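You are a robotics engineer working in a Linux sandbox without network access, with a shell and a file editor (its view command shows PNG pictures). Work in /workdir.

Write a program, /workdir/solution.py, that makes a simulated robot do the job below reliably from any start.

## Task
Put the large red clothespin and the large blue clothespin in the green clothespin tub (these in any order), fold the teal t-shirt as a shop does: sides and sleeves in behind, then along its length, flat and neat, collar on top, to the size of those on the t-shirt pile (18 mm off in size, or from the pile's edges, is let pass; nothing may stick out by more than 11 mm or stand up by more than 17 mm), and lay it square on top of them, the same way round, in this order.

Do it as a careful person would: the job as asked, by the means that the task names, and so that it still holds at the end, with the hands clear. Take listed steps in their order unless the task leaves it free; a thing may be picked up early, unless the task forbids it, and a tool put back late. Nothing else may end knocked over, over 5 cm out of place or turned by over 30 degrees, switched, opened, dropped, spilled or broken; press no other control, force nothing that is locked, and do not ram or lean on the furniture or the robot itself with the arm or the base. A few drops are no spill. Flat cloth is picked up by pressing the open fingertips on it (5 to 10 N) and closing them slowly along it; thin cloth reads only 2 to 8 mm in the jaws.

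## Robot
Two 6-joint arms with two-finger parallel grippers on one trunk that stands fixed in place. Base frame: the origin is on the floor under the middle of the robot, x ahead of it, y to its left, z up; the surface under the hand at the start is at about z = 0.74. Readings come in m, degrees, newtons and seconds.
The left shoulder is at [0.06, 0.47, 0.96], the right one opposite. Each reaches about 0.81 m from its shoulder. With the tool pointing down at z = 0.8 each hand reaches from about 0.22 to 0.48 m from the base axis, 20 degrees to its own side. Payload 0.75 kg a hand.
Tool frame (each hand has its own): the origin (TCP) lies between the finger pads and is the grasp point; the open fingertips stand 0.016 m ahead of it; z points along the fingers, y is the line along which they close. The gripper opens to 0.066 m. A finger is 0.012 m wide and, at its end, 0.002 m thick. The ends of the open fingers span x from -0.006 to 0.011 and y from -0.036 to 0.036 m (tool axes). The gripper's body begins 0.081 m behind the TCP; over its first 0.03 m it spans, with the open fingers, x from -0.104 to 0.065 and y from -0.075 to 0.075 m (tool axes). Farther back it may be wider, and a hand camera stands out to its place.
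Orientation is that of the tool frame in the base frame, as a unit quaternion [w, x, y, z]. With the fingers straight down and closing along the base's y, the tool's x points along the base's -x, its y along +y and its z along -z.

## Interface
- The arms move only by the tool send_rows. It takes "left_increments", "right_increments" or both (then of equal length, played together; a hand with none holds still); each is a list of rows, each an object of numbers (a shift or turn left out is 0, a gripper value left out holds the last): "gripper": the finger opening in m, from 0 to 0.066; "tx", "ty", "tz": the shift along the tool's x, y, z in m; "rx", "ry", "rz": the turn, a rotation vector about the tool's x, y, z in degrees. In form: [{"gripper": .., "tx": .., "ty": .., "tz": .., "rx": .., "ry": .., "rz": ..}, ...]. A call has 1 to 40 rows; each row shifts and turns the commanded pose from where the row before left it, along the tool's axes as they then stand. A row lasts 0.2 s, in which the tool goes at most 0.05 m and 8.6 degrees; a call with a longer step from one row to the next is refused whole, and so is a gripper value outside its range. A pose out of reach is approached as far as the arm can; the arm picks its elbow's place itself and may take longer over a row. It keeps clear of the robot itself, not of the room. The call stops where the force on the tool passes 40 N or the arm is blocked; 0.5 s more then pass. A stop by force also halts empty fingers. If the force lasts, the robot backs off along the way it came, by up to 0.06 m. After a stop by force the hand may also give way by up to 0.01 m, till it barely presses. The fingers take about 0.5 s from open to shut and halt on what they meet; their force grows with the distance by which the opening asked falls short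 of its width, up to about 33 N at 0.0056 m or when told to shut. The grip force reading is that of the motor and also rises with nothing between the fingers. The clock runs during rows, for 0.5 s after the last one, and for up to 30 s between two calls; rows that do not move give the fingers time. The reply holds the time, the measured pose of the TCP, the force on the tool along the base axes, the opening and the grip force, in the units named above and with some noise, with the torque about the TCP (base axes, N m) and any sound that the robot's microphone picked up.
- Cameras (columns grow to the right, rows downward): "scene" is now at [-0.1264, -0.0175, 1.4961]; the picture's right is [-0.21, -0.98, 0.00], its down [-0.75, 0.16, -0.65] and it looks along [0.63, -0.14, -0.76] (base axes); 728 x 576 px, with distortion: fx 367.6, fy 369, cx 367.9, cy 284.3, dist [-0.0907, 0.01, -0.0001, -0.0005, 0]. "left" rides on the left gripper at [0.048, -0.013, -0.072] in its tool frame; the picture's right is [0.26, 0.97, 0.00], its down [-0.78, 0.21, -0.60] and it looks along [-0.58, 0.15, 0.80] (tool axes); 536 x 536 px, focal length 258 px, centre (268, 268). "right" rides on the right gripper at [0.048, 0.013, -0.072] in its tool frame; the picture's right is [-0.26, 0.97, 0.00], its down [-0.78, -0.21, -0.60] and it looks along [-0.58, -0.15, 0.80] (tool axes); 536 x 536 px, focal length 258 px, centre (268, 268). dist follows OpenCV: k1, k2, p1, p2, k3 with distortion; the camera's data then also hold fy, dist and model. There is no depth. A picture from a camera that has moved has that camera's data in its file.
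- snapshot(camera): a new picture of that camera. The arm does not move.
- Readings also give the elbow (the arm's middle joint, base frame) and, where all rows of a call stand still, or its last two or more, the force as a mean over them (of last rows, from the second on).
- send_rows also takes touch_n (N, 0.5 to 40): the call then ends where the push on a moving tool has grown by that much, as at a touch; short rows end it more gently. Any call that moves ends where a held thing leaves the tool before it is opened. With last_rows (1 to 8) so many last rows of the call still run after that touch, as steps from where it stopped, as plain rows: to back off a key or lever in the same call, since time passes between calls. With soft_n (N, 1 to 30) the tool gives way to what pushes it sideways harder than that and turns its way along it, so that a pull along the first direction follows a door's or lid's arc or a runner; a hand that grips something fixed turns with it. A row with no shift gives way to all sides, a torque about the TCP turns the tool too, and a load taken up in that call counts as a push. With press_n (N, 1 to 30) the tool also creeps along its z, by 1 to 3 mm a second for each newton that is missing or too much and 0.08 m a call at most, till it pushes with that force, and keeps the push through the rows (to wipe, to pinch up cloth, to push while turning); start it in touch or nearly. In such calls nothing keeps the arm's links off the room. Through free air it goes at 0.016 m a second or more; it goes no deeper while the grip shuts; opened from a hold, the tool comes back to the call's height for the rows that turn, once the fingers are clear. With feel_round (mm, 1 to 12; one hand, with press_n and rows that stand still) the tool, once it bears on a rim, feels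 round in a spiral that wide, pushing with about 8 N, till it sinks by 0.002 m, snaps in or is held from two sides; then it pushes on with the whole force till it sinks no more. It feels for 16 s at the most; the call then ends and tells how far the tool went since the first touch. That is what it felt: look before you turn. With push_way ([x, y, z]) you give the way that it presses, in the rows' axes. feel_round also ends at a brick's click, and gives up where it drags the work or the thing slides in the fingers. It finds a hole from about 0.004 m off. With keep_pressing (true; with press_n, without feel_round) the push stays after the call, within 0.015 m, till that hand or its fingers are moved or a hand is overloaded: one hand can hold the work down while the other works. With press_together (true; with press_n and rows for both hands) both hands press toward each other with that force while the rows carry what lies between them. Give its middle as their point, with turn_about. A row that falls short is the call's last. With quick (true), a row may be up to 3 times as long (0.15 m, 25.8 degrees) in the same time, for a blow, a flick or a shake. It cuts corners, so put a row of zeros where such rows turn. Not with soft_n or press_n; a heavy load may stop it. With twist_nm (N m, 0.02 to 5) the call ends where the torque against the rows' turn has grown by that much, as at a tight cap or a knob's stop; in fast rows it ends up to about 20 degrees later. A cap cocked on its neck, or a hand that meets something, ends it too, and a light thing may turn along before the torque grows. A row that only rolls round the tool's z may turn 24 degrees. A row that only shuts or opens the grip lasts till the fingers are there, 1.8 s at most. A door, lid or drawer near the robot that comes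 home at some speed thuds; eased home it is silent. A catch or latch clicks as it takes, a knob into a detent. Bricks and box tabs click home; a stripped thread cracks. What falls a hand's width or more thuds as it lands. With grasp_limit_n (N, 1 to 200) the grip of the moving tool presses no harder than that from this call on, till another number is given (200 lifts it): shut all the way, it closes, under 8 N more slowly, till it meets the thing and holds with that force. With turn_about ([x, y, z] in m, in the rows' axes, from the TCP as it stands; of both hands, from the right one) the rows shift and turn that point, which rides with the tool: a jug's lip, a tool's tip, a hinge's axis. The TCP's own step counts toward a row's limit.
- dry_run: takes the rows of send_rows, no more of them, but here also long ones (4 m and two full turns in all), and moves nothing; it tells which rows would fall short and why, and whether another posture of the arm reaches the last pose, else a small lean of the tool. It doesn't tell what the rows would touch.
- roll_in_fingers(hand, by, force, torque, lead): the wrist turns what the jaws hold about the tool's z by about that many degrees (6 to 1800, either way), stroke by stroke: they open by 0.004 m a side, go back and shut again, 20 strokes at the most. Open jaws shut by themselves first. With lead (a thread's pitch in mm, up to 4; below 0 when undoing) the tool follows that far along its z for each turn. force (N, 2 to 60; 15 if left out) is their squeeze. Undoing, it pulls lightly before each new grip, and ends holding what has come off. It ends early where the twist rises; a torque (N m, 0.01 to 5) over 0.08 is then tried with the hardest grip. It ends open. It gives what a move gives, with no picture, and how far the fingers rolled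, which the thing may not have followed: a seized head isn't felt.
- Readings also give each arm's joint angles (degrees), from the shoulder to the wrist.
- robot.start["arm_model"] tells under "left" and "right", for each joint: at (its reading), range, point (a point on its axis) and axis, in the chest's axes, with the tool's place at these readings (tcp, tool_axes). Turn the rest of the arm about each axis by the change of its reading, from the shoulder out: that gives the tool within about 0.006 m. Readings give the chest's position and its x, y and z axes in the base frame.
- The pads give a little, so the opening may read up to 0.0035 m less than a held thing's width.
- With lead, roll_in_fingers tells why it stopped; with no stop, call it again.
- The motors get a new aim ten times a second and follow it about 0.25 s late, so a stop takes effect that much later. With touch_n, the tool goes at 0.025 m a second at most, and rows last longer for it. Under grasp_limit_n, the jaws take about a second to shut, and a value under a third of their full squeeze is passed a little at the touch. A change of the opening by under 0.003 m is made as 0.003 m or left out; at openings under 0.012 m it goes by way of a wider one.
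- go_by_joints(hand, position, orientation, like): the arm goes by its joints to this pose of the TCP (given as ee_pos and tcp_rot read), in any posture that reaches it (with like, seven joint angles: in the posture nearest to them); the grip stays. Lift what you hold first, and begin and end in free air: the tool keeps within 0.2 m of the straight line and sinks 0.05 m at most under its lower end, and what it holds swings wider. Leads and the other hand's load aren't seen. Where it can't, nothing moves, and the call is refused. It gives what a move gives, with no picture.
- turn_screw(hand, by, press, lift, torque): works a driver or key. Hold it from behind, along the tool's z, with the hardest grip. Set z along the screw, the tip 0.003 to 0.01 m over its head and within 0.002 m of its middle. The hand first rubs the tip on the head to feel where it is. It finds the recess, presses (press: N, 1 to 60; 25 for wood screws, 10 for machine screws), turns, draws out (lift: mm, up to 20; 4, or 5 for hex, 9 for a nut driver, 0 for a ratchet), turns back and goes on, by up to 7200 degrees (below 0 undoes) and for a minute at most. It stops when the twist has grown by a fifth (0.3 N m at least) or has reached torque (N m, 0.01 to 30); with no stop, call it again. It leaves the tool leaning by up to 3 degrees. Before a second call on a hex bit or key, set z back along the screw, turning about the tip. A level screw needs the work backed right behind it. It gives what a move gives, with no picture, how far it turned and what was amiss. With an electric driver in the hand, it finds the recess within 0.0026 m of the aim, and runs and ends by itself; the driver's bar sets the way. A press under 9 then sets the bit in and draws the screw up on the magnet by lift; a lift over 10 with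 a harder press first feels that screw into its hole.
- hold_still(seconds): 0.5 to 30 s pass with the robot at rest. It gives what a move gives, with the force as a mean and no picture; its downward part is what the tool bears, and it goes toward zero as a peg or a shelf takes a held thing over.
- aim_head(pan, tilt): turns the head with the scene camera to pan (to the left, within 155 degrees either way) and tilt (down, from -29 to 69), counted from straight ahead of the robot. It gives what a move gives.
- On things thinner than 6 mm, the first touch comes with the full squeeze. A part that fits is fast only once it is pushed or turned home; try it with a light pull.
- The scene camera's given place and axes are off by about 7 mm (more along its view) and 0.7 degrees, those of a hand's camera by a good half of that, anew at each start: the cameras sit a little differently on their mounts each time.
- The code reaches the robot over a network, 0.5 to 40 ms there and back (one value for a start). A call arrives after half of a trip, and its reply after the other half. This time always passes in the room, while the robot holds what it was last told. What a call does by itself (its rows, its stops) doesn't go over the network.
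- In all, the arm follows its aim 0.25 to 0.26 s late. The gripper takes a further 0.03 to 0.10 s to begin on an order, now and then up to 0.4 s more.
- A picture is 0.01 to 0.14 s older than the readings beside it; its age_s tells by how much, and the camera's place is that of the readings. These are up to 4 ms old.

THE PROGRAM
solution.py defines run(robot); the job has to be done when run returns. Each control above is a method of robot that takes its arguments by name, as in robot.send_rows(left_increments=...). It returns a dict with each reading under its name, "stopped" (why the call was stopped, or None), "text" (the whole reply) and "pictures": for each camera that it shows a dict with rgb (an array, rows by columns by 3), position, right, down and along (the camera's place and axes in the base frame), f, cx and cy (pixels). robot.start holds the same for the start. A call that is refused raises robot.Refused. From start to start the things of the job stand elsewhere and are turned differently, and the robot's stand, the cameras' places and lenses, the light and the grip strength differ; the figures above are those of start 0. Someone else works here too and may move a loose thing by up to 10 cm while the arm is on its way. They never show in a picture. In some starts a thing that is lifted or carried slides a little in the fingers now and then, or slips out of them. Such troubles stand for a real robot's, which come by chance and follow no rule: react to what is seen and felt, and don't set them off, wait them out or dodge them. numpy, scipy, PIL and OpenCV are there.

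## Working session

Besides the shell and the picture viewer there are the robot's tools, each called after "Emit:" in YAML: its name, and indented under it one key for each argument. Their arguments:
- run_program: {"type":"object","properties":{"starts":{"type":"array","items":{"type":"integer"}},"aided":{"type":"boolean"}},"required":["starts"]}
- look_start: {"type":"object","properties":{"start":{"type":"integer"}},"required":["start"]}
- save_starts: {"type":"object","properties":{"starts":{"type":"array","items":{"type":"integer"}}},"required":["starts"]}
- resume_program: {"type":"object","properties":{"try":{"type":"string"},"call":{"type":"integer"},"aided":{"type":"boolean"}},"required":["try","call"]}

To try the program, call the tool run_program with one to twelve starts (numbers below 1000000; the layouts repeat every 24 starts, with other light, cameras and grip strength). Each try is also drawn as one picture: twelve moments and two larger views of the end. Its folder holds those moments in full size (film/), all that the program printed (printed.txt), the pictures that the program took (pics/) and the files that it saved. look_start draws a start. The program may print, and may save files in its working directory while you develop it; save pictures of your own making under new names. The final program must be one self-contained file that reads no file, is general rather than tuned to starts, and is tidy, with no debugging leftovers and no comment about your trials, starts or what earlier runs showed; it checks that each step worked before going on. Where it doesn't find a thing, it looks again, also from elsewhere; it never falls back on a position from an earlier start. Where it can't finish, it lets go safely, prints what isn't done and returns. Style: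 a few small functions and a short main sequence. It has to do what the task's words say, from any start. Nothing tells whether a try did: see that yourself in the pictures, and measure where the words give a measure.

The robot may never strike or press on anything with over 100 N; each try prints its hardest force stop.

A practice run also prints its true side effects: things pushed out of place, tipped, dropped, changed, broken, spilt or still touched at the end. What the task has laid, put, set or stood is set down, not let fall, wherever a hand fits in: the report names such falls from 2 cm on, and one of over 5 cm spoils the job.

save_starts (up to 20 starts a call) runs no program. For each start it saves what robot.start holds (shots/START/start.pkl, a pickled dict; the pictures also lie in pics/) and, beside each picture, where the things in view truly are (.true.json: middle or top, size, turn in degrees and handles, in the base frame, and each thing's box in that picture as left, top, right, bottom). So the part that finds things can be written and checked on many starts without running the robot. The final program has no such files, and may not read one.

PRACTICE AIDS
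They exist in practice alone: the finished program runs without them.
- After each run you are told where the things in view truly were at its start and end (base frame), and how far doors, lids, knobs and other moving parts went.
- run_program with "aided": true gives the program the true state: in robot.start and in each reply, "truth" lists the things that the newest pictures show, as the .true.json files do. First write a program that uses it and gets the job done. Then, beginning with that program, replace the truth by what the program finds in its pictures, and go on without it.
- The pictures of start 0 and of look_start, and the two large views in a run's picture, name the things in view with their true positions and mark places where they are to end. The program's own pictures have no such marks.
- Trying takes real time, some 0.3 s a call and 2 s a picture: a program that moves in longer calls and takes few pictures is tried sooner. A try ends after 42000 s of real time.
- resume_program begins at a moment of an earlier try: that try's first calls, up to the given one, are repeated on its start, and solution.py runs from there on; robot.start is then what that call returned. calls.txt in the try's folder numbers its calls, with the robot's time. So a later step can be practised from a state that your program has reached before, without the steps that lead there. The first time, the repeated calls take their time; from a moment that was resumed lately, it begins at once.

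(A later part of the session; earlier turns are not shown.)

```bash
cd /workdir && cat src/a_geometry.py src/b_sight.py
```

```text
"""Puts the clothespins in their tub, then spreads the t-shirt, folds it and lays it on the pile.

A pose is [x, y, z, yaw, lean along x, lean along y], in m and degrees; with no lean the fingers point down.
A shirt's frame has its origin in the middle of the hem, u toward the collar and v across.
"""
import re
from contextlib import suppress

import cv2
import numpy as np
from scipy.spatial import cKDTree
from scipy.spatial.transform import Rotation as Rot

TABLE, PILE_TOP = 0.74, 0.781
BODY_WIDTH, SHIRT_LENGTH = 0.345, 0.485
PILE_LENGTH, PILE_WIDTH = 0.244, 0.215
# The shirt with its sides folded in: half its width, its direction, and how far in from its edges it is held.
HALF_STRIP, STRIP_ANGLE, INSET, BITE = 0.095, -80, 0.042, 0.062
HANDS = ('left', 'right')
SIDE = {'left': 1, 'right': -1}
OTHER = {'left': 'right', 'right': 'left'}
SHOULDER = {h: np.array([0.06, 0.47 * s, 0.96]) for h, s in SIDE.items()}
DOWN = Rot.from_matrix(np.diag([-1.0, 1.0, -1.0]))
UP = np.array([0.0, 0.0, 1.0])
FINGERTIPS = np.array([0.002, 0.0, 0.016])
# Lowest hue, highest hue and least saturation.
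COLOURS = {'red': (-15, 12, 0.3), 'orange': (14, 27, 0.42), 'green': (110, 155, 0.33),
           'teal': (162, 203, 0.22), 'blue': (212, 240, 0.33)}
# Length, width, foot and top of the rigid things, by their colour.
THINGS = {'red': (0.084, 0.018, 0.745, 0.753), 'blue': (0.084, 0.018, 0.745, 0.753),
          'green': (0.124, 0.094, 0.744, 0.778)}
CELL = 0.002
GRID = np.stack(np.meshgrid(np.arange(0.1, 1.0, CELL), np.arange(-1.0, 0.75, CELL), [0.0], indexing='ij'), -1)[:, :, 0]


class Miss(Exception):
    """A step did not work."""


def need(condition, what):
    if not condition:
        raise Miss(what)


# ---------------------------------------------------------------- geometry

def unit(angle):
    return np.array([np.cos(np.radians(angle)), np.sin(np.radians(angle)), 0.0])


def heading(vector):
    return np.degrees(np.arctan2(vector[1], vector[0]))


def near_angle(angle, to, period=180.0):
    return to + (angle - to + period / 2) % period - period / 2


def at(point, z):
    return np.array([point[0], point[1], z], float)


def apart(p, q):
    return np.hypot(p[0] - q[0], p[1] - q[1])


def radial(hand, point):
    return heading(at(point, 0) - SHOULDER[hand])


def rot(pose):
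    return Rot.from_rotvec([pose[5], -pose[4], 0], degrees=True) * Rot.from_euler('z', pose[3], degrees=True) * DOWN


def pose_at(point, yaw, lean=0.0, toward=0.0):
    return np.array([*point, yaw, *(lean * unit(toward))[:2]], float)


def pose_from(hand, point, turn):
    z = turn.apply(UP)
    pose = pose_at(point, 0, np.degrees(np.arccos(np.clip(-z[2], -1, 1))), heading(z))
    pose[3] = near_angle(-np.degrees((rot(pose).inv() * turn).as_rotvec()[2]), radial(hand, point), 360)
    return pose


def shifted(pose, by):
    return pose + np.array([*by, 0, 0, 0])


def tips(pose):
    return pose[:3] + rot(pose).apply(FINGERTIPS)


def tips_over(pose, point):
    return shifted(pose, at(point, 0) - at(tips(pose), 0))


def landed(pose, opening, z):
    """The pose at the height at which its lowest fingertip is at z."""
    corners = rot(pose).apply([[x, y * opening / 2, 0.016] for x in (-0.006, 0.011) for y in (-1, 1)])
    return shifted(pose, UP * (z - corners[:, 2].min() - pose[2]))


def strain(hand, pose):
    """Above zero where the wrist is out of reach or the upper arm would lie too low."""
    wrist = pose[:3] - rot(pose).apply(UP * 0.2) - SHOULDER[hand]
    far = np.linalg.norm(wrist)
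    upper_arm = np.arcsin(wrist[2] / far) + np.arccos(min((far ** 2 + 0.0035) / (0.6116 * far), 1))
    return max(far - 0.588, (np.radians(11) - upper_arm) * 0.05)


def moved(hand, pose, by=(0, 0, 0), toward=None):
    """The shifted pose, leaning as much more as its reach takes."""
    pose = shifted(pose, by)
    degree = pose_at([0, 0, 0], 0, 1, radial(hand, pose) if toward is None else toward)
    while strain(hand, pose) > max(0, strain(hand, pose + degree)):
        pose = pose + degree
    return pose


def reach(hand, point, yaw=None, lean=0.0, toward=None):
    toward = radial(hand, point) if toward is None else toward
    return moved(hand, pose_at(point, radial(hand, point) if yaw is None else yaw, lean, toward), toward=toward)


def pair(middle, span, angle, z, yaws=None, lean=0):
    """Both hands on a level line that points from the right one to the left one at this angle."""
    return {h: reach(h, at(at(middle, 0) + unit(angle) * s * span / 2, z), yaws and yaws[h], lean)
            for h, s in SIDE.items()}


def straddling(hand, point, angle, out, pitch, cost):
    """The fingertips on a point, closing along angle and leaning out and back, as nearly as the wrist allows."""
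    give = np.stack(np.meshgrid(np.arange(-30, 73, 3), np.arange(-39, 55, 3), np.arange(-20, 21, 5)), -1).reshape(-1, 3)
    tries = give[np.argsort(np.linalg.norm(give * cost, axis=1))] + [out, pitch, angle]
    yaw = -90 * SIDE[hand]
    for some in np.split(tries, [30, 600]):
        turns = Rot.from_euler('xyz', some * [-SIDE[hand], -1, 1], degrees=True) * rot(pose_at(point, yaw))
        wrist = point - turns.apply(UP * 0.216) - SHOULDER[hand]
        far, way = np.linalg.norm(wrist, axis=1), np.arctan2(wrist[:, 1], wrist[:, 0])
        slope = np.arcsin(wrist[:, 2] / far) - np.arccos(np.minimum((far ** 2 - 0.0035) / (0.6 * far), 1))
        forearm = Rot.from_euler('ZY', np.c_[way, -np.pi / 2 - slope]) * DOWN
        roll, bend, twist = (forearm.inv() * turns).as_euler('ZYZ', degrees=True).T
        fits = (far < 0.588) & (turns.apply(UP)[:, 2] < -0.1) & (abs(roll) < 105)
        fits &= (bend * np.cos(np.radians(roll)) > 12) | (bend > 42)
        fits &= abs(near_angle(-twist, angle + yaw - np.degrees(way), 360)) < 166
        for i in np.flatnonzero(fits):
            pose = pose_from(hand, point - turns[i].apply(FINGERTIPS), turns[i])
            if strain(hand, pose) <= 0:
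                return pose
    return reach(hand, point, angle + yaw)


# ---------------------------------------------------------------- pictures

def white_of(rgb):
    least = rgb.min(2)
    return np.median(rgb[least >= np.percentile(least, 95)], axis=0).astype(np.float32)


def project(pic, points):
    rays = np.asarray(points, float) - pic['position']
    depth = np.maximum(rays @ pic['along'], 1e-3)
    x, y = rays @ pic['right'] / depth, rays @ pic['down'] / depth
    k1, k2, p1, p2, k3 = pic.get('dist', np.zeros(5))
    r2 = np.minimum(x * x + y * y, 4.0)
    gain = 1 + r2 * (k1 + r2 * (k2 + r2 * k3))
    x, y = x * gain + 2 * p1 * x * y + p2 * (r2 + 2 * x * x), y * gain + 2 * p2 * x * y + p1 * (r2 + 2 * y * y)
    return np.stack([pic['cx'] + pic['f'] * x, pic['cy'] + pic.get('fy', pic['f']) * y], -1)


def view_of(pic, points):
    """The white-balanced colours that the picture shows at a grid of points."""
    pixels = project(pic, points).astype(np.float32)
    return cv2.remap(pic['rgb'].astype(np.float32) / pic['white'], pixels[..., 0], pixels[..., 1], cv2.INTER_LINEAR)


def square(half, step):
    steps = np.arange(-half, half + 1) * step
    return np.stack(np.meshgrid(steps, steps, [0.0], indexing='ij'), -1)[:, :, 0]


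def signs(pic, points, colour):
    """1 where the points have this colour, -1 where they show the bare table and 0 where something else is seen."""
    low, high, least = COLOURS[colour]
    hue, sat, val = cv2.split(cv2.cvtColor(cv2.GaussianBlur(view_of(pic, points), (0, 0), 0.8), cv2.COLOR_RGB2HSV))
    coloured = ((hue - low) % 360 < high - low) & (sat > least) & (val > 0.08)
    return np.where(coloured, 1, -1 * ((val > 0.3) & (sat <= least))).astype(np.float32)


def table_edges(pic):
    """The x of the table's front edge and the y of its left edge."""
    view = view_of(pic, GRID + UP * TABLE)
    white = (view.min(2) > 0.6) & (view.min(2) > 0.8 * view.max(2))
    front = np.argmax(white[:, abs(GRID[0, :, 1] + 0.1) < 0.4].mean(1) > 0.3)
    left = np.flatnonzero(white[front + 10:front + 200].mean(0) > 0.3).max(initial=0)
    return GRID[front, 0, 0], GRID[0, left, 1]


def footprint(pic, colour, points):
    """The signs of a rigid thing's colour, with its gaps filled and its height taken out."""
    _, width, *heights = THINGS[colour]
    brush = cv2.getStructuringElement(cv2.MORPH_ELLIPSE, (2 * int(width / 4 / CELL) + 1,) * 2)
    layers = [signs(pic, points + UP * z, colour) for z in heights]
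    return np.minimum(*(np.where(cv2.morphologyEx(layer.clip(0), cv2.MORPH_CLOSE, brush), 1, layer) for layer in layers))


def beyond(cells, colour, yaw):
    """How far the cells lie outside a rigid thing that stands in their middle."""
    length, width = THINGS[colour][:2]
    return np.maximum(abs(cells @ unit(yaw)) - length / 2, abs(cells @ unit(yaw + 90)) - width / 2)


def locate(pic, colour, points):
    """Middle and yaw of the rigid thing of this colour, or None: a rectangle is fitted to what is seen of it."""
    seen = footprint(pic, colour, points)

    def fit(yaw):
        out = beyond(square(45, CELL), colour, yaw)
        inside, around = (np.float32(band / band.sum()) for band in (abs(out + 0.006) < 0.006, abs(out - 0.006) < 0.006))
        score = cv2.filter2D(seen, -1, inside - around) * (cv2.filter2D(seen.clip(0), -1, inside) > 0.3)
        return score.max() / 2, yaw, score.argmax()

    rough = max(map(fit, range(-90, 90, 12)))[1]
    score, yaw, cell = max(map(fit, range(rough - 8, rough + 9, 2)))
    return (points.reshape(-1, 3)[cell], yaw) if score > 0.4 else None


def in_tub(pic, tub, colour):
    cells = square(50, CELL)
    return (signs(pic, at(tub[0], 0.756) + cells, colour)[beyond(cells, 'green', tub[1]) < -0.004] > 0).sum() > 50


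def offset(scene, close, point, colour):
    """How far from its place in the scene picture a hand's camera finds what lies round this point."""
    wide, narrow = signs(scene, point + square(65, 0.001), colour), signs(close, point + square(40, 0.001), colour)
    weight = np.exp(-(square(40, 1) ** 2).sum(2) / 1250).astype(np.float32)
    score = cv2.matchTemplate(cv2.GaussianBlur(wide, (0, 0), 2), narrow * weight, cv2.TM_CCORR)
    score /= (abs(narrow) * weight).sum() + 1
    best = (score - 1e-4 * (square(25, 1) ** 2).sum(2)).argmax()
    return -square(25, 0.001).reshape(-1, 3)[best] * (score.flat[best] > 0.7)


def mount_error(pic, pose, opening):
    """How far a hand's camera sits from its given place, told from where it sees the open fingertips."""
    rgb = cv2.GaussianBlur(pic['rgb'].astype(np.float32), (0, 0), 1.0) / white_of(pic['rgb'])
    dark = ((rgb.max(2) < 0.36) & (np.ptp(rgb, axis=2) < 0.06)).astype(np.uint8)
    labels = cv2.connectedComponents(cv2.morphologyEx(dark, cv2.MORPH_OPEN, np.ones((3, 3))))[1]
    rows, columns = np.nonzero(np.isin(labels, labels[400][labels[400] > 0]))
    if not len(rows):
        return np.zeros(3)
    terms, shifts = [], []
    for side in (-1, 1):
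        end = pose[:3] + rot(pose).apply([0.0066, side * (opening / 2 + 0.0011), 0.016])
        pixel = project(pic, end)
        score = np.where(np.hypot(columns - pixel[0], rows - pixel[1]) < 35, -rows - side * 0.6 * columns, -1e4)
        apex = score > score.max() - 1.5
        terms += [[-pic['f'], 0, pixel[0] - pic['cx']], [0, -pic['f'], pixel[1] - pic['cy']]]
        shifts += list(([columns[apex].mean(), rows[apex].mean()] - pixel) * ((end - pic['position']) @ pic['along']))
    error, misfit = np.linalg.lstsq(terms, shifts, rcond=None)[:2]
    return error if misfit[0] < 0.16 else np.zeros(3)


# ---------------------------------------------------------------- the shirt's outline

def cloth(pic, z=TABLE + 0.004, colour='teal', points=GRID):
    """The outline of the largest cloth of this colour, taken to lie at this height."""
    mask = (signs(pic, points + UP * z, colour) > 0).astype(np.uint8)
    line = max(cv2.findContours(mask, cv2.RETR_EXTERNAL, cv2.CHAIN_APPROX_NONE)[0], key=cv2.contourArea, default=[])
    need(len(line) > 100, f'the {colour} t-shirt is not seen')
    return points[line[:, 0, 1], line[:, 0, 0]]


def box(outline):
    """Middle and yaw of the rectangle round a folded shirt whose collar points away from the robot."""
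    middle, _, angle = cv2.minAreaRect(outline[:, :2].astype(np.float32))
    return at(middle, 0), near_angle(angle, 0, 90)


def tip(outline, angle, depth=0.01):
    along = outline @ unit(angle)
    return outline[along > along.max() - depth].mean(0)


def inward(point, outline, by):
    way = outline.mean(0) - point
    return point + way / np.linalg.norm(way) * by


def ends(outline, origin, angle, aside):
    """Where a line along this angle, so far to the left of the origin, enters and leaves the outline."""
    off = abs((outline - origin) @ unit(angle + 90) - aside)
    along = (outline[off < off.min() + 0.005] - origin) @ unit(angle)
    return along.min(), along.max()


def hem_angle(outline):
    """The direction from hem to collar and how badly the outline's end there fits an open hem."""
    tree = cKDTree(outline)
    shape = np.array([(0, v) for v in np.linspace(-1, 1, 11)] + [(u, v) for u in np.linspace(0.03, 0.15, 5) for v in (-1, 1)])

    def misfit(angle):
        u, v = unit(angle), unit(angle + 90)
        start = np.percentile(outline @ u, 5)
        across = outline[outline @ u < start + 0.1] @ v
        origin = u * start + v * (across.max() + across.min()) / 2
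        return tree.query(origin + shape[:, :1] * u + shape[:, 1:] * v * 0.168)[0].mean()

    angle = min(range(-270, 90, 3), key=misfit)
    return angle, misfit(angle)


def side_line(outline, angle, side, low=0.04, high=0.19):
    """The hem end and the direction of the shirt's left (1) or right (-1) edge, as seen from the hem."""
    for _ in range(3):
        u, v = outline @ unit(angle), outline @ unit(angle + 90)
        start = np.percentile(u, 6)
        band = (u > start + low) & (u < start + high)
        need(band.any(), 'the t-shirt has no straight edge')
        band &= side * (v - (v[band].max() + v[band].min()) / 2) > 0
        angle += np.degrees(np.polyfit(u[band], v[band], 1)[0])
    return unit(angle) * np.percentile(outline @ unit(angle), 6) + unit(angle + 90) * np.median(outline[band] @ unit(angle + 90)), angle


def collar(outline, origin, angle):
    """The middle between the collar's two points, or None where they do not stand out."""
    u, v = (outline - origin) @ unit(angle), (outline - origin) @ unit(angle + 90)
    sides = [outline[(s * v > 0.025) & (s * v < 0.085) & (u > SHIRT_LENGTH - 0.03)] for s in (1, -1)]
    if not all(map(len, sides)):
        return None
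    a, b = (tip(side, angle, 0.003) for side in sides)
    middle = (a + b) / 2
    notch = (middle - origin) @ unit(angle) - ends(outline, origin, angle, (middle - origin) @ unit(angle + 90))[1]
    return middle if 0.085 < apart(a, b) < 0.13 and notch > 0.007 and abs((a - b) @ unit(angle)) < 0.025 else None


def front_rib(pic, neck, angle):
    """How much darker than the chest the arc is on which the collar's rib lies on the front."""
    arc = np.radians(np.linspace(-55, 55, 23))[:, None]
    radii = np.r_[np.linspace(-0.013, -0.003, 6), np.linspace(0.004, 0.018, 6)]

    def contrast(depth, aside):
        u, v = -(depth + radii) * np.cos(arc), aside + (0.064 + radii) * np.sin(arc)
        grey = view_of(pic, at(neck, TABLE + 0.005) + u[..., None] * unit(angle) + v[..., None] * unit(angle + 90))[..., 1]
        return np.median(1 - grey[:, :6].mean(1) / grey[:, 6:].mean(1))

    return max(contrast(depth, aside) for depth in np.arange(0.066, 0.086, 0.003) for aside in (-0.005, 0, 0.005))
```

```bash
cd /workdir && cat src/c_arms.py
```

```text
# ---------------------------------------------------------------- the arms

def leg(poses, opening=None, step=0.045, rows=1):
    """A straight move of hands to their poses; hands that are only named stay where they are."""
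    return poses if isinstance(poses, dict) else dict.fromkeys(poses), opening, step, rows


def rows_needed(start, goal, step):
    way = np.linspace(start, goal, 5)
    turn = 4 * max(np.degrees((rot(a).inv() * rot(b)).magnitude()) for a, b in zip(way, way[1:]))
    return int(np.ceil(max(np.linalg.norm((goal - start)[:3]) / step, turn / 8)))


def row(start, goal):
    back = rot(start).inv()
    numbers = *back.apply((goal - start)[:3]), *(back * rot(goal)).as_rotvec(degrees=True)
    return dict(zip(('tx', 'ty', 'tz', 'rx', 'ry', 'rz'), map(float, numbers)))


class Arms:
    """The robot, with the poses that it was last told and what is known of its cameras' errors."""

    def __init__(self, robot):
        self.robot, self.reading, self.errors = robot, robot.start, []
        self.aim = {h: self.pose(h) for h in HANDS}
        pictures = robot.start['pictures']
        self.white = {camera: white_of(pic['rgb']) for camera, pic in pictures.items()}
        self.mount = {h: mount_error(pictures[h], self.pose(h), self.width(h)) for h in HANDS}

    def pose(self, hand):
        turn = Rot.from_quat(np.roll(self.reading[hand + '_tcp_rot'], -1))
        return pose_from(hand, self.reading[hand + '_ee_pos'], turn)

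    def width(self, hand):
        return min(self.reading[hand + '_grip_width'], 0.066)

    def holds(self, hand):
        return 0.0008 < self.width(hand) < 0.02

    def look(self, camera='scene'):
        pic = {**self.robot.snapshot(camera=camera)['pictures'][camera], 'camera': camera, 'white': self.white[camera]}
        if camera == 'scene':
            error = np.median(self.errors[-7:] or [np.zeros(3)], axis=0)
        else:
            error = self.mount[camera] @ [pic['right'], pic['down'], pic['along']]
        return {**pic, 'error': error, 'position': pic['position'] + error}

    def learn(self, pic, off):
        """Notes that a hand found a thing so far from where the picture showed it."""
        if pic['camera'] == 'scene' and np.linalg.norm(off) < 0.035:
            self.errors.append(pic['error'] + off)

    def play(self, *legs):
        """Plays the legs one after the other; a leg that is out of reach is followed as far as it goes."""
        rows = {h: [] for h in HANDS if any(h in poses for poses, *_ in legs)}
        widths, ends_at = {h: self.width(h) for h in rows}, [0]
        for poses, opening, step, count in legs:
            goals = {h: self.aim[h] if poses.get(h) is None else poses[h] for h in rows}
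            count = max(count, *(rows_needed(self.aim[h], goals[h], step) for h in rows))
            for h in rows:
                way = np.linspace(self.aim[h], goals[h], count + 1)
                rows[h] += map(row, way, way[1:])
                if h in poses and opening is not None and abs(opening - widths[h]) > 0.001:
                    for one, width in zip(rows[h][-count:], np.linspace(widths[h], opening, count + 1)[1:]):
                        one['gripper'] = widths[h] = float(width)
            self.aim.update(goals)
            ends_at.append(ends_at[-1] + count)
        for first in range(0, ends_at[-1], 40):
            self.reading = self.robot.send_rows(**{h + '_increments': rows[h][first:first + 40] for h in rows})
            short = re.search(r'out of reach.*?row (\d+)', self.reading['text'])
            if short or self.reading['stopped']:
                self.aim.update({h: self.pose(h) for h in rows})
                need(not self.reading['stopped'], self.reading['stopped'])
                done = np.searchsorted(ends_at, first + int(short[1]))
                return self.play(leg(list(legs[done - 1][0]), legs[done - 1][1]), *legs[done:])


def raised(poses, by):
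    return {h: moved(h, pose, UP * by) for h, pose in poses.items()}


def park(arms, hands=HANDS):
    arms.play(leg(raised({h: arms.aim[h] for h in hands}, 0.07)),
              leg({h: pose_at([0.33, 0.5 * SIDE[h], 1.0], 0) for h in hands}))


def let_go(arms, opening=0.035, hands=HANDS):
    arms.play(leg({h: shifted(arms.aim[h], UP * 0.003) for h in hands}, opening, rows=2))
    park(arms, hands)


def trail(arms, hand):
    """Lets the cloth hang from one hand and draws it out over the table toward that hand's side."""
    side, yaw = SIDE[hand], arms.aim[hand][3]
    way = ((0.44, 0.05, 1.0), (0.42, -0.07, 1.28), (0.42, -0.07, 1.28), (0.4, 0.17, 1.07), (0.38, 0.38, 0.86))
    arms.play(*(leg({hand: reach(hand, [x, y * side, z], near_angle(yaw, -40 * side, 360), 20)}, rows=2) for x, y, z in way))


def put_down(arms):
    """After a miss: lowers whatever is still held, lets go and clears the view."""
    holding = [h for h in HANDS if arms.holds(h)]
    with suppress(Miss):
        if len(holding) == 1 and arms.aim[holding[0]][2] > 0.87:
            let_go(arms, hands=[OTHER[holding[0]]])
            trail(arms, holding[0])
        if holding:
            arms.play(leg({h: moved(h, arms.aim[h], UP * min(0, 0.765 - arms.aim[h][2])) for h in holding}, step=0.02))
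    with suppress(Miss):
        let_go(arms)


def attempt(arms, tries, step, *args):
    for tries_left in reversed(range(tries)):
        try:
            return step(arms, *args)
        except Miss:
            put_down(arms)
            if not tries_left:
                raise


# ---------------------------------------------------------------- clothespins and tub

def find(arms, colour, site):
    """A picture that shows a rigid thing, and its place; the hands' cameras help where the head's does not see it."""
    for camera in ('scene', *HANDS):
        if camera in HANDS:
            arms.play(leg({camera: reach(camera, [0.42, 0.22 * SIDE[camera], 1.05], 0)}))
        pic = arms.look(camera)
        if camera in HANDS:
            park(arms, [camera])
        place = locate(pic, colour, GRID[:, GRID[0, :, 1] < site.left])
        if place:
            return pic, place
    raise Miss(f'nothing {colour} is seen')


def take(arms, pose, lift, thinnest):
    poses = {'left': shifted(pose, at(arms.aim['left'] - arms.pose('left'), 0) * 0.5)}
    arms.play(leg(raised(poses, 0.03)), leg(poses, step=0.015), leg(['left'], 0.0), leg(raised(poses, lift), step=0.03))
    need(thinnest < arms.width('left') < 0.022, 'the grip is empty')


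def take_pin(arms, site, colour):
    """Comes down on a clothespin, looking at it again from two heights, and lifts it."""
    def on_pin(middle, yaw):
        return reach('left', at(middle, 0.757), near_angle(yaw, radial('left', middle)))

    pic, seen = find(arms, colour, site)
    pin = seen
    for height in (0.09, 0.035):
        poses = {'left': on_pin(*pin)}
        arms.play(leg(raised(poses, 0.09), 0.045), leg(raised(poses, height)))
        pin = locate(arms.look('left'), colour, pin[0] + square(90, CELL))
        need(pin, f'the {colour} clothespin is not where it was seen')
    arms.learn(pic, pin[0] - seen[0])
    take(arms, on_pin(*pin), 0.075, 0.01)


def over_tub(arms, site, tub, pose_for, opening=None):
    """Brings the left hand over the tub and follows it if it has been moved meanwhile."""
    for _ in range(4):
        arms.play(leg(raised({'left': pose_for(*tub)}, 0.07), opening))
        before, tub = tub, locate(arms.look(), 'green', tub[0] + square(100, CELL))
        if tub is None:
            arms.play(leg({'left': reach('left', [0.32, site.left - 0.08, 0.85])}))
            tub = find(arms, 'green', site)[1]
        elif apart(before[0], tub[0]) < 0.025 and abs(near_angle(before[1] - tub[1], 0)) < 15:
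            return tub
    raise Miss('the tub is not where it was seen')


def stow_pin(arms, site, colour, aside):
    def in_lane(middle, yaw):
        yaw = near_angle(yaw, radial('left', middle))
        pose = reach('left', at(middle + unit(yaw + 90) * aside, 0.759), yaw)
        return moved('left', pose, at(pose[4:], 0) * 0.0002)

    pic, tub = find(arms, 'green', site)
    if in_tub(pic, tub, colour):
        return
    take_pin(arms, site, colour)
    tub = over_tub(arms, site, tub, in_lane)
    need(arms.holds('left'), f'the {colour} clothespin slipped out')
    poses = {'left': shifted(in_lane(*tub), at(arms.aim['left'] - arms.pose('left'), 0) * 0.5)}
    arms.play(leg(raised(poses, 0.06)), leg(poses, step=0.02), leg(['left'], 0.025), leg(raised(poses, 0.09)))
    need(in_tub(arms.look('left'), tub, colour), f'the {colour} clothespin is not in the tub')
    park(arms, ['left'])


def carry_tub(arms, site, goal):
    """Carries the tub by its nearer long wall, just clear of the table."""
    def on_wall(middle, yaw):
        way = radial('left', (middle + goal) / 2)
        wall = middle - unit(near_angle(yaw + 90, way)) * 0.046
        pose = moved('left', reach('left', at(wall, 0.777), near_angle(yaw, way)), goal - middle)
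        return shifted(pose, middle - goal)

    tub = over_tub(arms, site, find(arms, 'green', site)[1], on_wall, 0.035)
    take(arms, on_wall(*tub), 0.015, 0.0008)
    poses = {'left': shifted(on_wall(*tub), goal - tub[0])}
    arms.play(leg(raised(poses, 0.015), step=0.03), leg(poses))
    let_go(arms, hands=['left'])
    need(apart(find(arms, 'green', site)[1][0], goal) < 0.025, 'the tub is not where it should be')
```

```bash
cd /workdir && cat src/d_shirt.py
```

```text
# ---------------------------------------------------------------- pinching cloth

def on_cloth(hand, point, yaw=None):
    """The fingertips on a point of the table, leaning if they can so that both touch it."""
    way = radial(hand, point)
    if yaw is not None and abs(near_angle(yaw, way) - way) < 40:
        way = near_angle(yaw, way)
    return tips_over(reach(hand, at(point, TABLE + 0.012), yaw, toward=way), point)


def hover(arms, scene, poses, points, opening):
    """Holds the open hands just over the cloth and tells by how much each misses its point."""
    low = {h: landed(pose, opening, TABLE) for h, pose in poses.items()}
    arms.play(leg(raised(low, 0.075), opening), leg(raised(low, 0.024)))
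    shifts = {}
    for hand, point in points.items():
        off = offset(scene, arms.look(hand), at(point, TABLE + 0.006), 'teal')
        arms.learn(scene, off)
        shifts[hand] = off + at(arms.aim[hand] - arms.pose(hand), 0) * 0.6
    return shifts


def nip(arms, poses, opening, press=0.01):
    """Presses the open fingertips on the cloth and closes them slowly along it."""
    def down(width, depth, **pace):
        return leg({h: landed(pose, width, TABLE - depth) for h, pose in poses.items()}, width, **pace)

    arms.play(down(opening, -0.015), down(opening, press - 0.003, step=0.015), down(0.014, press + 0.003, rows=3), down(0.0, press))


def reopen(arms, poses, opening):
    arms.play(leg({h: shifted(arms.aim[h], UP * 0.008) for h in poses}, 0.03, rows=2),
              leg({h: landed(pose, opening, TABLE + 0.03) for h, pose in poses.items()}, opening))


def pinch(arms, scene, points, yaws=None, least=0.0015):
    """Takes the cloth at these points, with a wider bite where a hand has caught too little."""
    poses = {h: on_cloth(h, point, yaws and yaws[h]) for h, point in points.items()}
    shifts = hover(arms, scene, poses, points, 0.042)
    poses = {h: shifted(pose, shifts[h]) for h, pose in poses.items()}
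    for opening in (0.042, 0.05, 0.058):
        nip(arms, poses, opening)
        poses = {h: pose for h, pose in poses.items() if arms.width(h) < least}
        if not poses or opening > 0.055:
            break
        reopen(arms, poses, opening + 0.008)
    need(all(map(arms.holds, points)), 'the fingers caught no cloth')
    return {h: point + shifts[h] for h, point in points.items()}


def carry(arms, *legs):
    arms.play(*legs)
    need(all(map(arms.holds, HANDS)), 'the t-shirt slipped out')


# ---------------------------------------------------------------- laying the shirt out

def lay_toward(arms, site):
    """Lifts the shirt between both hands and lays it down toward the robot."""
    left, right = (at(tips(arms.aim[h]), 0) for h in HANDS)
    span, angle, yaws = apart(left, right), near_angle(heading(left - right), 90, 360), {h: arms.aim[h][3] for h in HANDS}

    def hold(point, z, part=1.0, lean=0):
        turn = (92 - angle) * part
        return leg(pair(point, span, angle + turn, z, {h: yaws[h] + turn / 2 for h in HANDS}, lean), step=0.04)

    carry(arms, hold((left + right) / 2, 0.9, 0.1), hold([0.48, site.y + 0.06], 1.15, 0.55, 20),
          hold([0.68, site.y], 1.2, lean=20), leg(HANDS, rows=2),
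          *(hold([site.near + x, site.y], z) for x, z in ((0.36, 1.1), (0.18, 0.91), (0.04, 0.79), (0, 0.768))))
    let_go(arms)


def spread(arms, site, scene, outline):
    """Draws a heap out by a tip, takes the tip that trails and lays the shirt down between the two."""
    first = inward(tip(outline, 85), outline, 0.016)
    if apart(first, SHOULDER['left']) > 0.695:
        pinch(arms, scene, {'right': first})
        carry_on = reach('right', [0.45, 0.08, 0.775], arms.aim['right'][3])
        arms.play(leg(raised({'right': arms.aim['right']}, 0.05)), leg({'right': carry_on}, step=0.03))
        return let_go(arms, hands=['right'])
    pinch(arms, scene, {'left': first}, {'left': heading(first - outline.mean(0)) - 105})
    trail(arms, 'left')
    scene = arms.look()
    outline = cloth(scene)
    pinch(arms, scene, {'right': inward(tip(outline, -125), outline, 0.012)})
    lay_toward(arms, site)


def turn_over(arms, site, scene, outline):
    """Lays a shirt that is spread askew down anew, by its far tip and the end that lies farther from it."""
    far = tip(outline, 0)
    end = max(tip(outline, 90), tip(outline, -90), key=lambda point: apart(point, far))
    points = sorted((inward(point, outline, 0.012) for point in (far, end)), key=lambda point: -point[1])
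    pinch(arms, scene, dict(zip(HANDS, points)))
    lay_toward(arms, site)


def lay_by_hem(arms, site, scene, outline, angle):
    """Lets the shirt hang from the hem's corners and lays it down away from the robot."""
    corners = [inward(tip(outline, angle + 180 + aside), outline, 0.008) for aside in (-45, 45)]
    points = pinch(arms, scene, dict(zip(HANDS, sorted(corners, key=lambda point: -point[1]))))
    span, end = apart(*points.values()), min(site.near + 0.39, 0.685)
    way = ((0.47, 1.0, 20), (0.32, 1.27, 35), (0.2, 1.27, 35), (0.2, 1.27, 35), (0.28, 1.16, 25),
           (end - 0.17, 0.91, 20), (end - 0.04, 0.79, 20), (end, 0.765, 20))
    carry(arms, *(leg(pair([x, site.y * (0.7 - x) / 0.5], span, 90, z, lean=lean), rows=2) for x, z, lean in way))
    let_go(arms)


def lay_by_side(arms, site, scene, outline, angle, side):
    """Takes one side by hem and shoulder and lays it nearest to the robot, the collar to the right."""
    corner, angle = side_line(outline, angle, side)
    u, v = unit(angle), unit(angle + 90) * side
    hem = corner - v * 0.016 + u * (ends(outline, corner, angle, -0.022 * side)[0] + 0.016)
    shoulder = corner - v * 0.027 + u * (ends(outline, corner, angle, -0.022 * side)[1] - 0.014)
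    while apart(hem, SHOULDER['left']) > 0.68 and apart(hem, corner) < 0.08:
        hem = hem + u * 0.003
    while shoulder[0] < site.near and apart(shoulder, corner) > 0.33:
        shoulder = shoulder - u * 0.003
    pinch(arms, scene, {'left': hem, 'right': shoulder})
    lay_toward(arms, site)


def fold_lines(outline, angle):
    """The frame of a shirt that lies crosswise, taken from its far edge, and its neck (or None)."""
    corner, angle = side_line(outline, angle, 1)
    origin = corner - unit(angle + 90) * BODY_WIDTH / 2
    return origin, angle, collar(outline, origin, angle)


def next_move(scene, outline):
    """The step and its arguments that bring the shirt nearer to lying flat and crosswise, front up."""
    angle, misfit = hem_angle(outline)
    if misfit < 0.008 and abs(angle + 90) < 30:
        origin, angle, neck = fold_lines(outline, angle)
        ready = neck is not None and abs((neck - origin) @ unit(angle + 90)) < 0.035 and front_rib(scene, neck, angle) > 0.035
        return None if ready else (lay_by_side, angle, 1)
    if misfit < 0.008 and abs(angle + 180) < 30 and np.ptp(outline @ unit(angle)) > 0.435:
        return lay_by_side, angle, -1
    if misfit < 0.011 and abs(near_angle(angle, 0)) < 60:
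        return lay_by_hem, angle
    return (turn_over,) if np.ptp(outline[:, 1]) > 0.42 and np.ptp(outline[:, 0]) > 0.24 else (spread,)


def lay_out(arms, site):
    moves = []
    while len(moves) < 16:
        scene = arms.look()
        outline = cloth(scene)
        move = next_move(scene, outline)
        if move is None:
            return scene
        step, *args = (spread,) if moves[-3:] == [move[0]] * 3 else move
        moves.append(step)
        with suppress(Miss):
            attempt(arms, 1, step, site, scene, outline, *args)
    raise Miss('the t-shirt does not come to lie flat')


# ---------------------------------------------------------------- folding

def fold_sides(arms, site, scene):
    """Lets the shirt hang from its far fold line and lays it down in a Z, so that both sides go in behind."""
    outline = cloth(scene)
    origin, angle, neck = fold_lines(outline, hem_angle(outline)[0])
    u, v = unit(angle), unit(angle + 90)
    lines = {'left': HALF_STRIP - 0.011, 'right': HALF_STRIP - 0.004}
    at_hem, at_shoulder = lines['left'], lines['right'] + np.clip((neck - origin) @ v, -0.02, 0.02)
    points = {'left': origin + v * at_hem + u * (ends(outline, origin, angle, at_hem)[0] + 0.014),
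              'right': origin + v * at_shoulder + u * (ends(outline, origin, angle, at_shoulder)[1] - 0.017)}
    yaws = {'left': angle, 'right': angle + 180}
    points = pinch(arms, scene, points, yaws, 0.0033)
    span, middle = apart(*points.values()) + 0.014, sum(points.values()) / 2
    u, v = unit(STRIP_ANGLE), unit(STRIP_ANGLE + 90)
    hem = at([site.near + 0.105, min(0.125, site.left - 0.26)], 0.756) - u * 0.228
    homes = {'left': hem + v * lines['left'], 'right': hem + v * lines['right'] + u * span}
    backs = {'left': 0.13 - 3 * HALF_STRIP, 'right': 0.114 - 3 * HALF_STRIP}

    def hold(back, x, z, step=0.03):
        z += (HALF_STRIP - 0.108) * (back == 1)
        return leg({h: reach(h, homes[h] + v * (back * backs[h] + x) + UP * z, STRIP_ANGLE + 90 - 90 * side)
                    for h, side in SIDE.items()}, step=step)

    carry(arms, leg(pair(middle - v * 0.04, span, angle + 180, 0.9, yaws), step=0.035), hold(0, -0.05, 0.39, 0.04),
          hold(1, 0.17, 0.41), leg(HANDS, rows=2), hold(1, 0.13, 0.385, 0.025), hold(1, 0.08, 0.355, 0.025),
          hold(1, 0, 0.275), hold(1, -0.085, 0.195), hold(1, -0.07, 0.165),
          hold(0.2, -0.085, 0.1), hold(0, -0.06, 0.05, 0.02), hold(0, 0, 0.012, 0.02))
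    let_go(arms, 0.022)


def strip_of(scene):
    """Outline, direction and cross-fold middle of the shirt with its sides folded in."""
    outline = cloth(scene, TABLE + 0.008)
    corners, angles = zip(*(side_line(outline, STRIP_ANGLE, side, 0.08, 0.36) for side in (1, -1)))
    origin, angle = np.mean(corners, 0), np.mean(angles)
    length = ((outline - origin) @ unit(angle)).max()
    need(length > SHIRT_LENGTH - 0.03 and np.ptp(outline @ unit(angle + 90)) < PILE_WIDTH + 0.03, 'the sides are not folded in')
    return outline, angle, origin + unit(angle) * (length - 0.247)


def take_middle(arms, scene):
    """Pinches all layers of the strip on its cross fold, a hand near each edge."""
    outline, angle, middle = strip_of(scene)
    v = unit(angle + 90)
    for hand, aside in zip(('right', 'left'), ends(outline, middle, angle + 90, 0)):
        edge = middle + v * aside

        def pose(inset):
            return straddling(hand, at(edge - v * SIDE[hand] * inset, TABLE - 0.004), angle, 14, 0, (1, 3.5, 1.2))

        shift = hover(arms, scene, {hand: pose(0.025)}, {hand: edge}, BITE)[hand]
        poses = {hand: shifted(pose(INSET), shift)}
        for press in (0.01, 0.013, 0.016):
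            nip(arms, poses, BITE, press)
            if 0.0063 < arms.width(hand) < 0.014 or press > 0.015:
                break
            reopen(arms, poses, BITE)
        need(arms.holds(hand), 'the fingers caught no cloth')
        if hand == 'right':
            arms.play(leg({hand: straddling(hand, at(tips(arms.aim[hand]), TABLE + 0.012), angle, 50, 0, (2, 1, 2))}))
    return angle


def lay_on_pile(arms, angle, pile):
    """Lifts the strip, which folds it in half, and draws it over the pile with the hem's half below."""
    left, right = (tips(arms.aim[h]) for h in HANDS)
    middle, span, (centre, yaw) = (left + right) / 2, (left - right) @ unit(angle + 90), pile

    def hold(point, z, to, outs=(30, 48), pitch=0, step=0.03, wider=0.012):
        return leg({h: straddling(h, at(point, z) + unit(to + 90) * side * (span + wider) / 2, to, out,
                                  pitch * (0.45 if side > 0 else 1), (1.5, 1, 2))
                    for (h, side), out in zip(SIDE.items(), outs)}, step=step)

    def over(along, height, pitch, step=0.022):
        return hold(centre + unit(yaw) * (along - PILE_LENGTH / 2), PILE_TOP + height, yaw, (35, 45 - pitch / 2), pitch, step)

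    carry(arms, hold(middle, 0.82, angle, (14, 50), step=0.02, wider=0.004), hold(middle, 1.02, angle + 8, (16, 50)),
          hold([0.43, 0.05], 1.05, -35), hold([0.46, -0.02], 1.055, yaw - 10), over(0.255, 0.272, 0, 0.03), leg(HANDS, rows=2))
    carry(arms, over(0.255, 0.235, 0), over(0.235, 0.2, 5), over(0.17, 0.145, 15), over(0.09, 0.08, 28),
          over(0.03, 0.035, 35), over(0.008, 0.018, 35, 0.015))
    arms.play(leg(HANDS, 0.024, rows=3),
              leg({h: moved(h, arms.aim[h], UP * 0.007 - rot(arms.aim[h]).apply(UP) * 0.035) for h in HANDS}, step=0.014))
    park(arms)


# ---------------------------------------------------------------- the pile

def see_pile(arms, colour='orange', z=PILE_TOP):
    arms.play(leg({'right': reach('right', [0.6, -0.6, 1.12], 0)}))
    return cloth(arms.look(), z, colour, GRID[GRID[:, 0, 0] < 0.85][:, GRID[0, :, 1] < 0.05])


def push_pile(arms, pile, goal, lean):
    """Pushes the pile's side with both fingertips, along the arc that ends at the goal."""
    (centre, yaw), turn = pile, goal[1] - pile[1]
    chord = (goal[0] - centre) / np.sinc(turn / 360)
    along, across = chord @ unit(yaw + turn / 2), chord @ unit(yaw + turn / 2 + 90)
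    side = np.copysign(1, across)
    lever = np.clip((0.008 * np.radians(turn) - side * PILE_WIDTH / 2 * along) / (side * max(abs(across), 0.01)), -0.06, 0.06)

    def at_side(part, gap, height=0.002):
        now, mean = yaw + turn * part, yaw + turn * part / 2
        point = centre + (unit(mean) * along + unit(mean + 90) * across) * part * np.sinc(part * turn / 360)
        point = point + unit(now) * lever - unit(now + 90) * side * (PILE_WIDTH / 2 + gap)
        pose = moved('right', pose_at(at(point, 0.76), now + 90 * side, lean, now + 90 * side), toward=now)
        opening = min(0.066, 0.007 / (1e-6 + abs(rot(pose).apply([0, 1, 0])[2])))
        pose = landed(tips_over(pose, point), opening, TABLE + 0.002)
        return leg({'right': moved('right', pose, UP * (height - 0.002))}, opening, 0.02 if height < 0.01 else 0.045)

    arms.play(at_side(0, 0.043, 0.12), at_side(0, 0.043), *(at_side(part, 0.012) for part in np.linspace(0, 1, 8)),
              at_side(1, 0.037), at_side(1, 0.037, 0.12))


def move_pile(arms, pile, goal, within, covered=False):
    for _ in range(3):
        if abs((goal[0] - pile[0]) @ unit(pile[1] + 90)) < within:
            break
        push_pile(arms, pile, goal, 22 if covered else 15)
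        pile = box(see_pile(arms, 'teal', PILE_TOP + 0.012) if covered else see_pile(arms))
    return pile


def fold_onto_pile(arms, site):
    fold_sides(arms, site, lay_out(arms, site))
    scene = arms.look()
    outline = strip_of(scene)[0]
    home = box(see_pile(arms))
    pile = move_pile(arms, home, (at([site.near + 0.118, outline[:, 1].min() - 0.122], 0), 18), 0.012)
    try:
        attempt(arms, 1, lambda arms: lay_on_pile(arms, take_middle(arms, scene), pile))
    except Miss:
        move_pile(arms, pile, home, 0.02)
        raise
    return pile, home


# ---------------------------------------------------------------- the job

class Site:
    """The table's left edge, and the nearest x and the middle y of the room in which the shirt is laid out."""

    def __init__(self, arms):
        front, self.left = table_edges(arms.look())
        self.near = max(0.285, front + 0.028)
        self.y = np.clip(see_pile(arms)[:, 1].max() + 0.29, 0, 0.06)
        park(arms, ['right'])


def run(robot):
    arms = Arms(robot)
    todo = ['put the clothespins in the tub', 'fold the t-shirt onto the pile', 'put the pile back', 'put the tub back']
    try:
        robot.aim_head(pan=0, tilt=46)
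        park(arms)
        site = Site(arms)
        attempt(arms, 4, stow_pin, site, 'red', -0.014)
        attempt(arms, 4, stow_pin, site, 'blue', 0.014)
        todo.pop(0)
        tub_home = find(arms, 'green', site)[1][0]
        aside = min(0.43, site.left - 0.08)
        attempt(arms, 3, carry_tub, site, at([0.83 - 0.4 * aside, aside], 0))
        pile, home = attempt(arms, 3, fold_onto_pile, site)
        todo.pop(0)
        move_pile(arms, pile, home, 0.02, covered=True)
        todo.pop(0)
        attempt(arms, 3, carry_tub, site, tub_home)
    except (Miss, robot.Refused) as trouble:
        put_down(arms)
        print(f'Not done: {"; ".join(todo)} ({trouble})')
```

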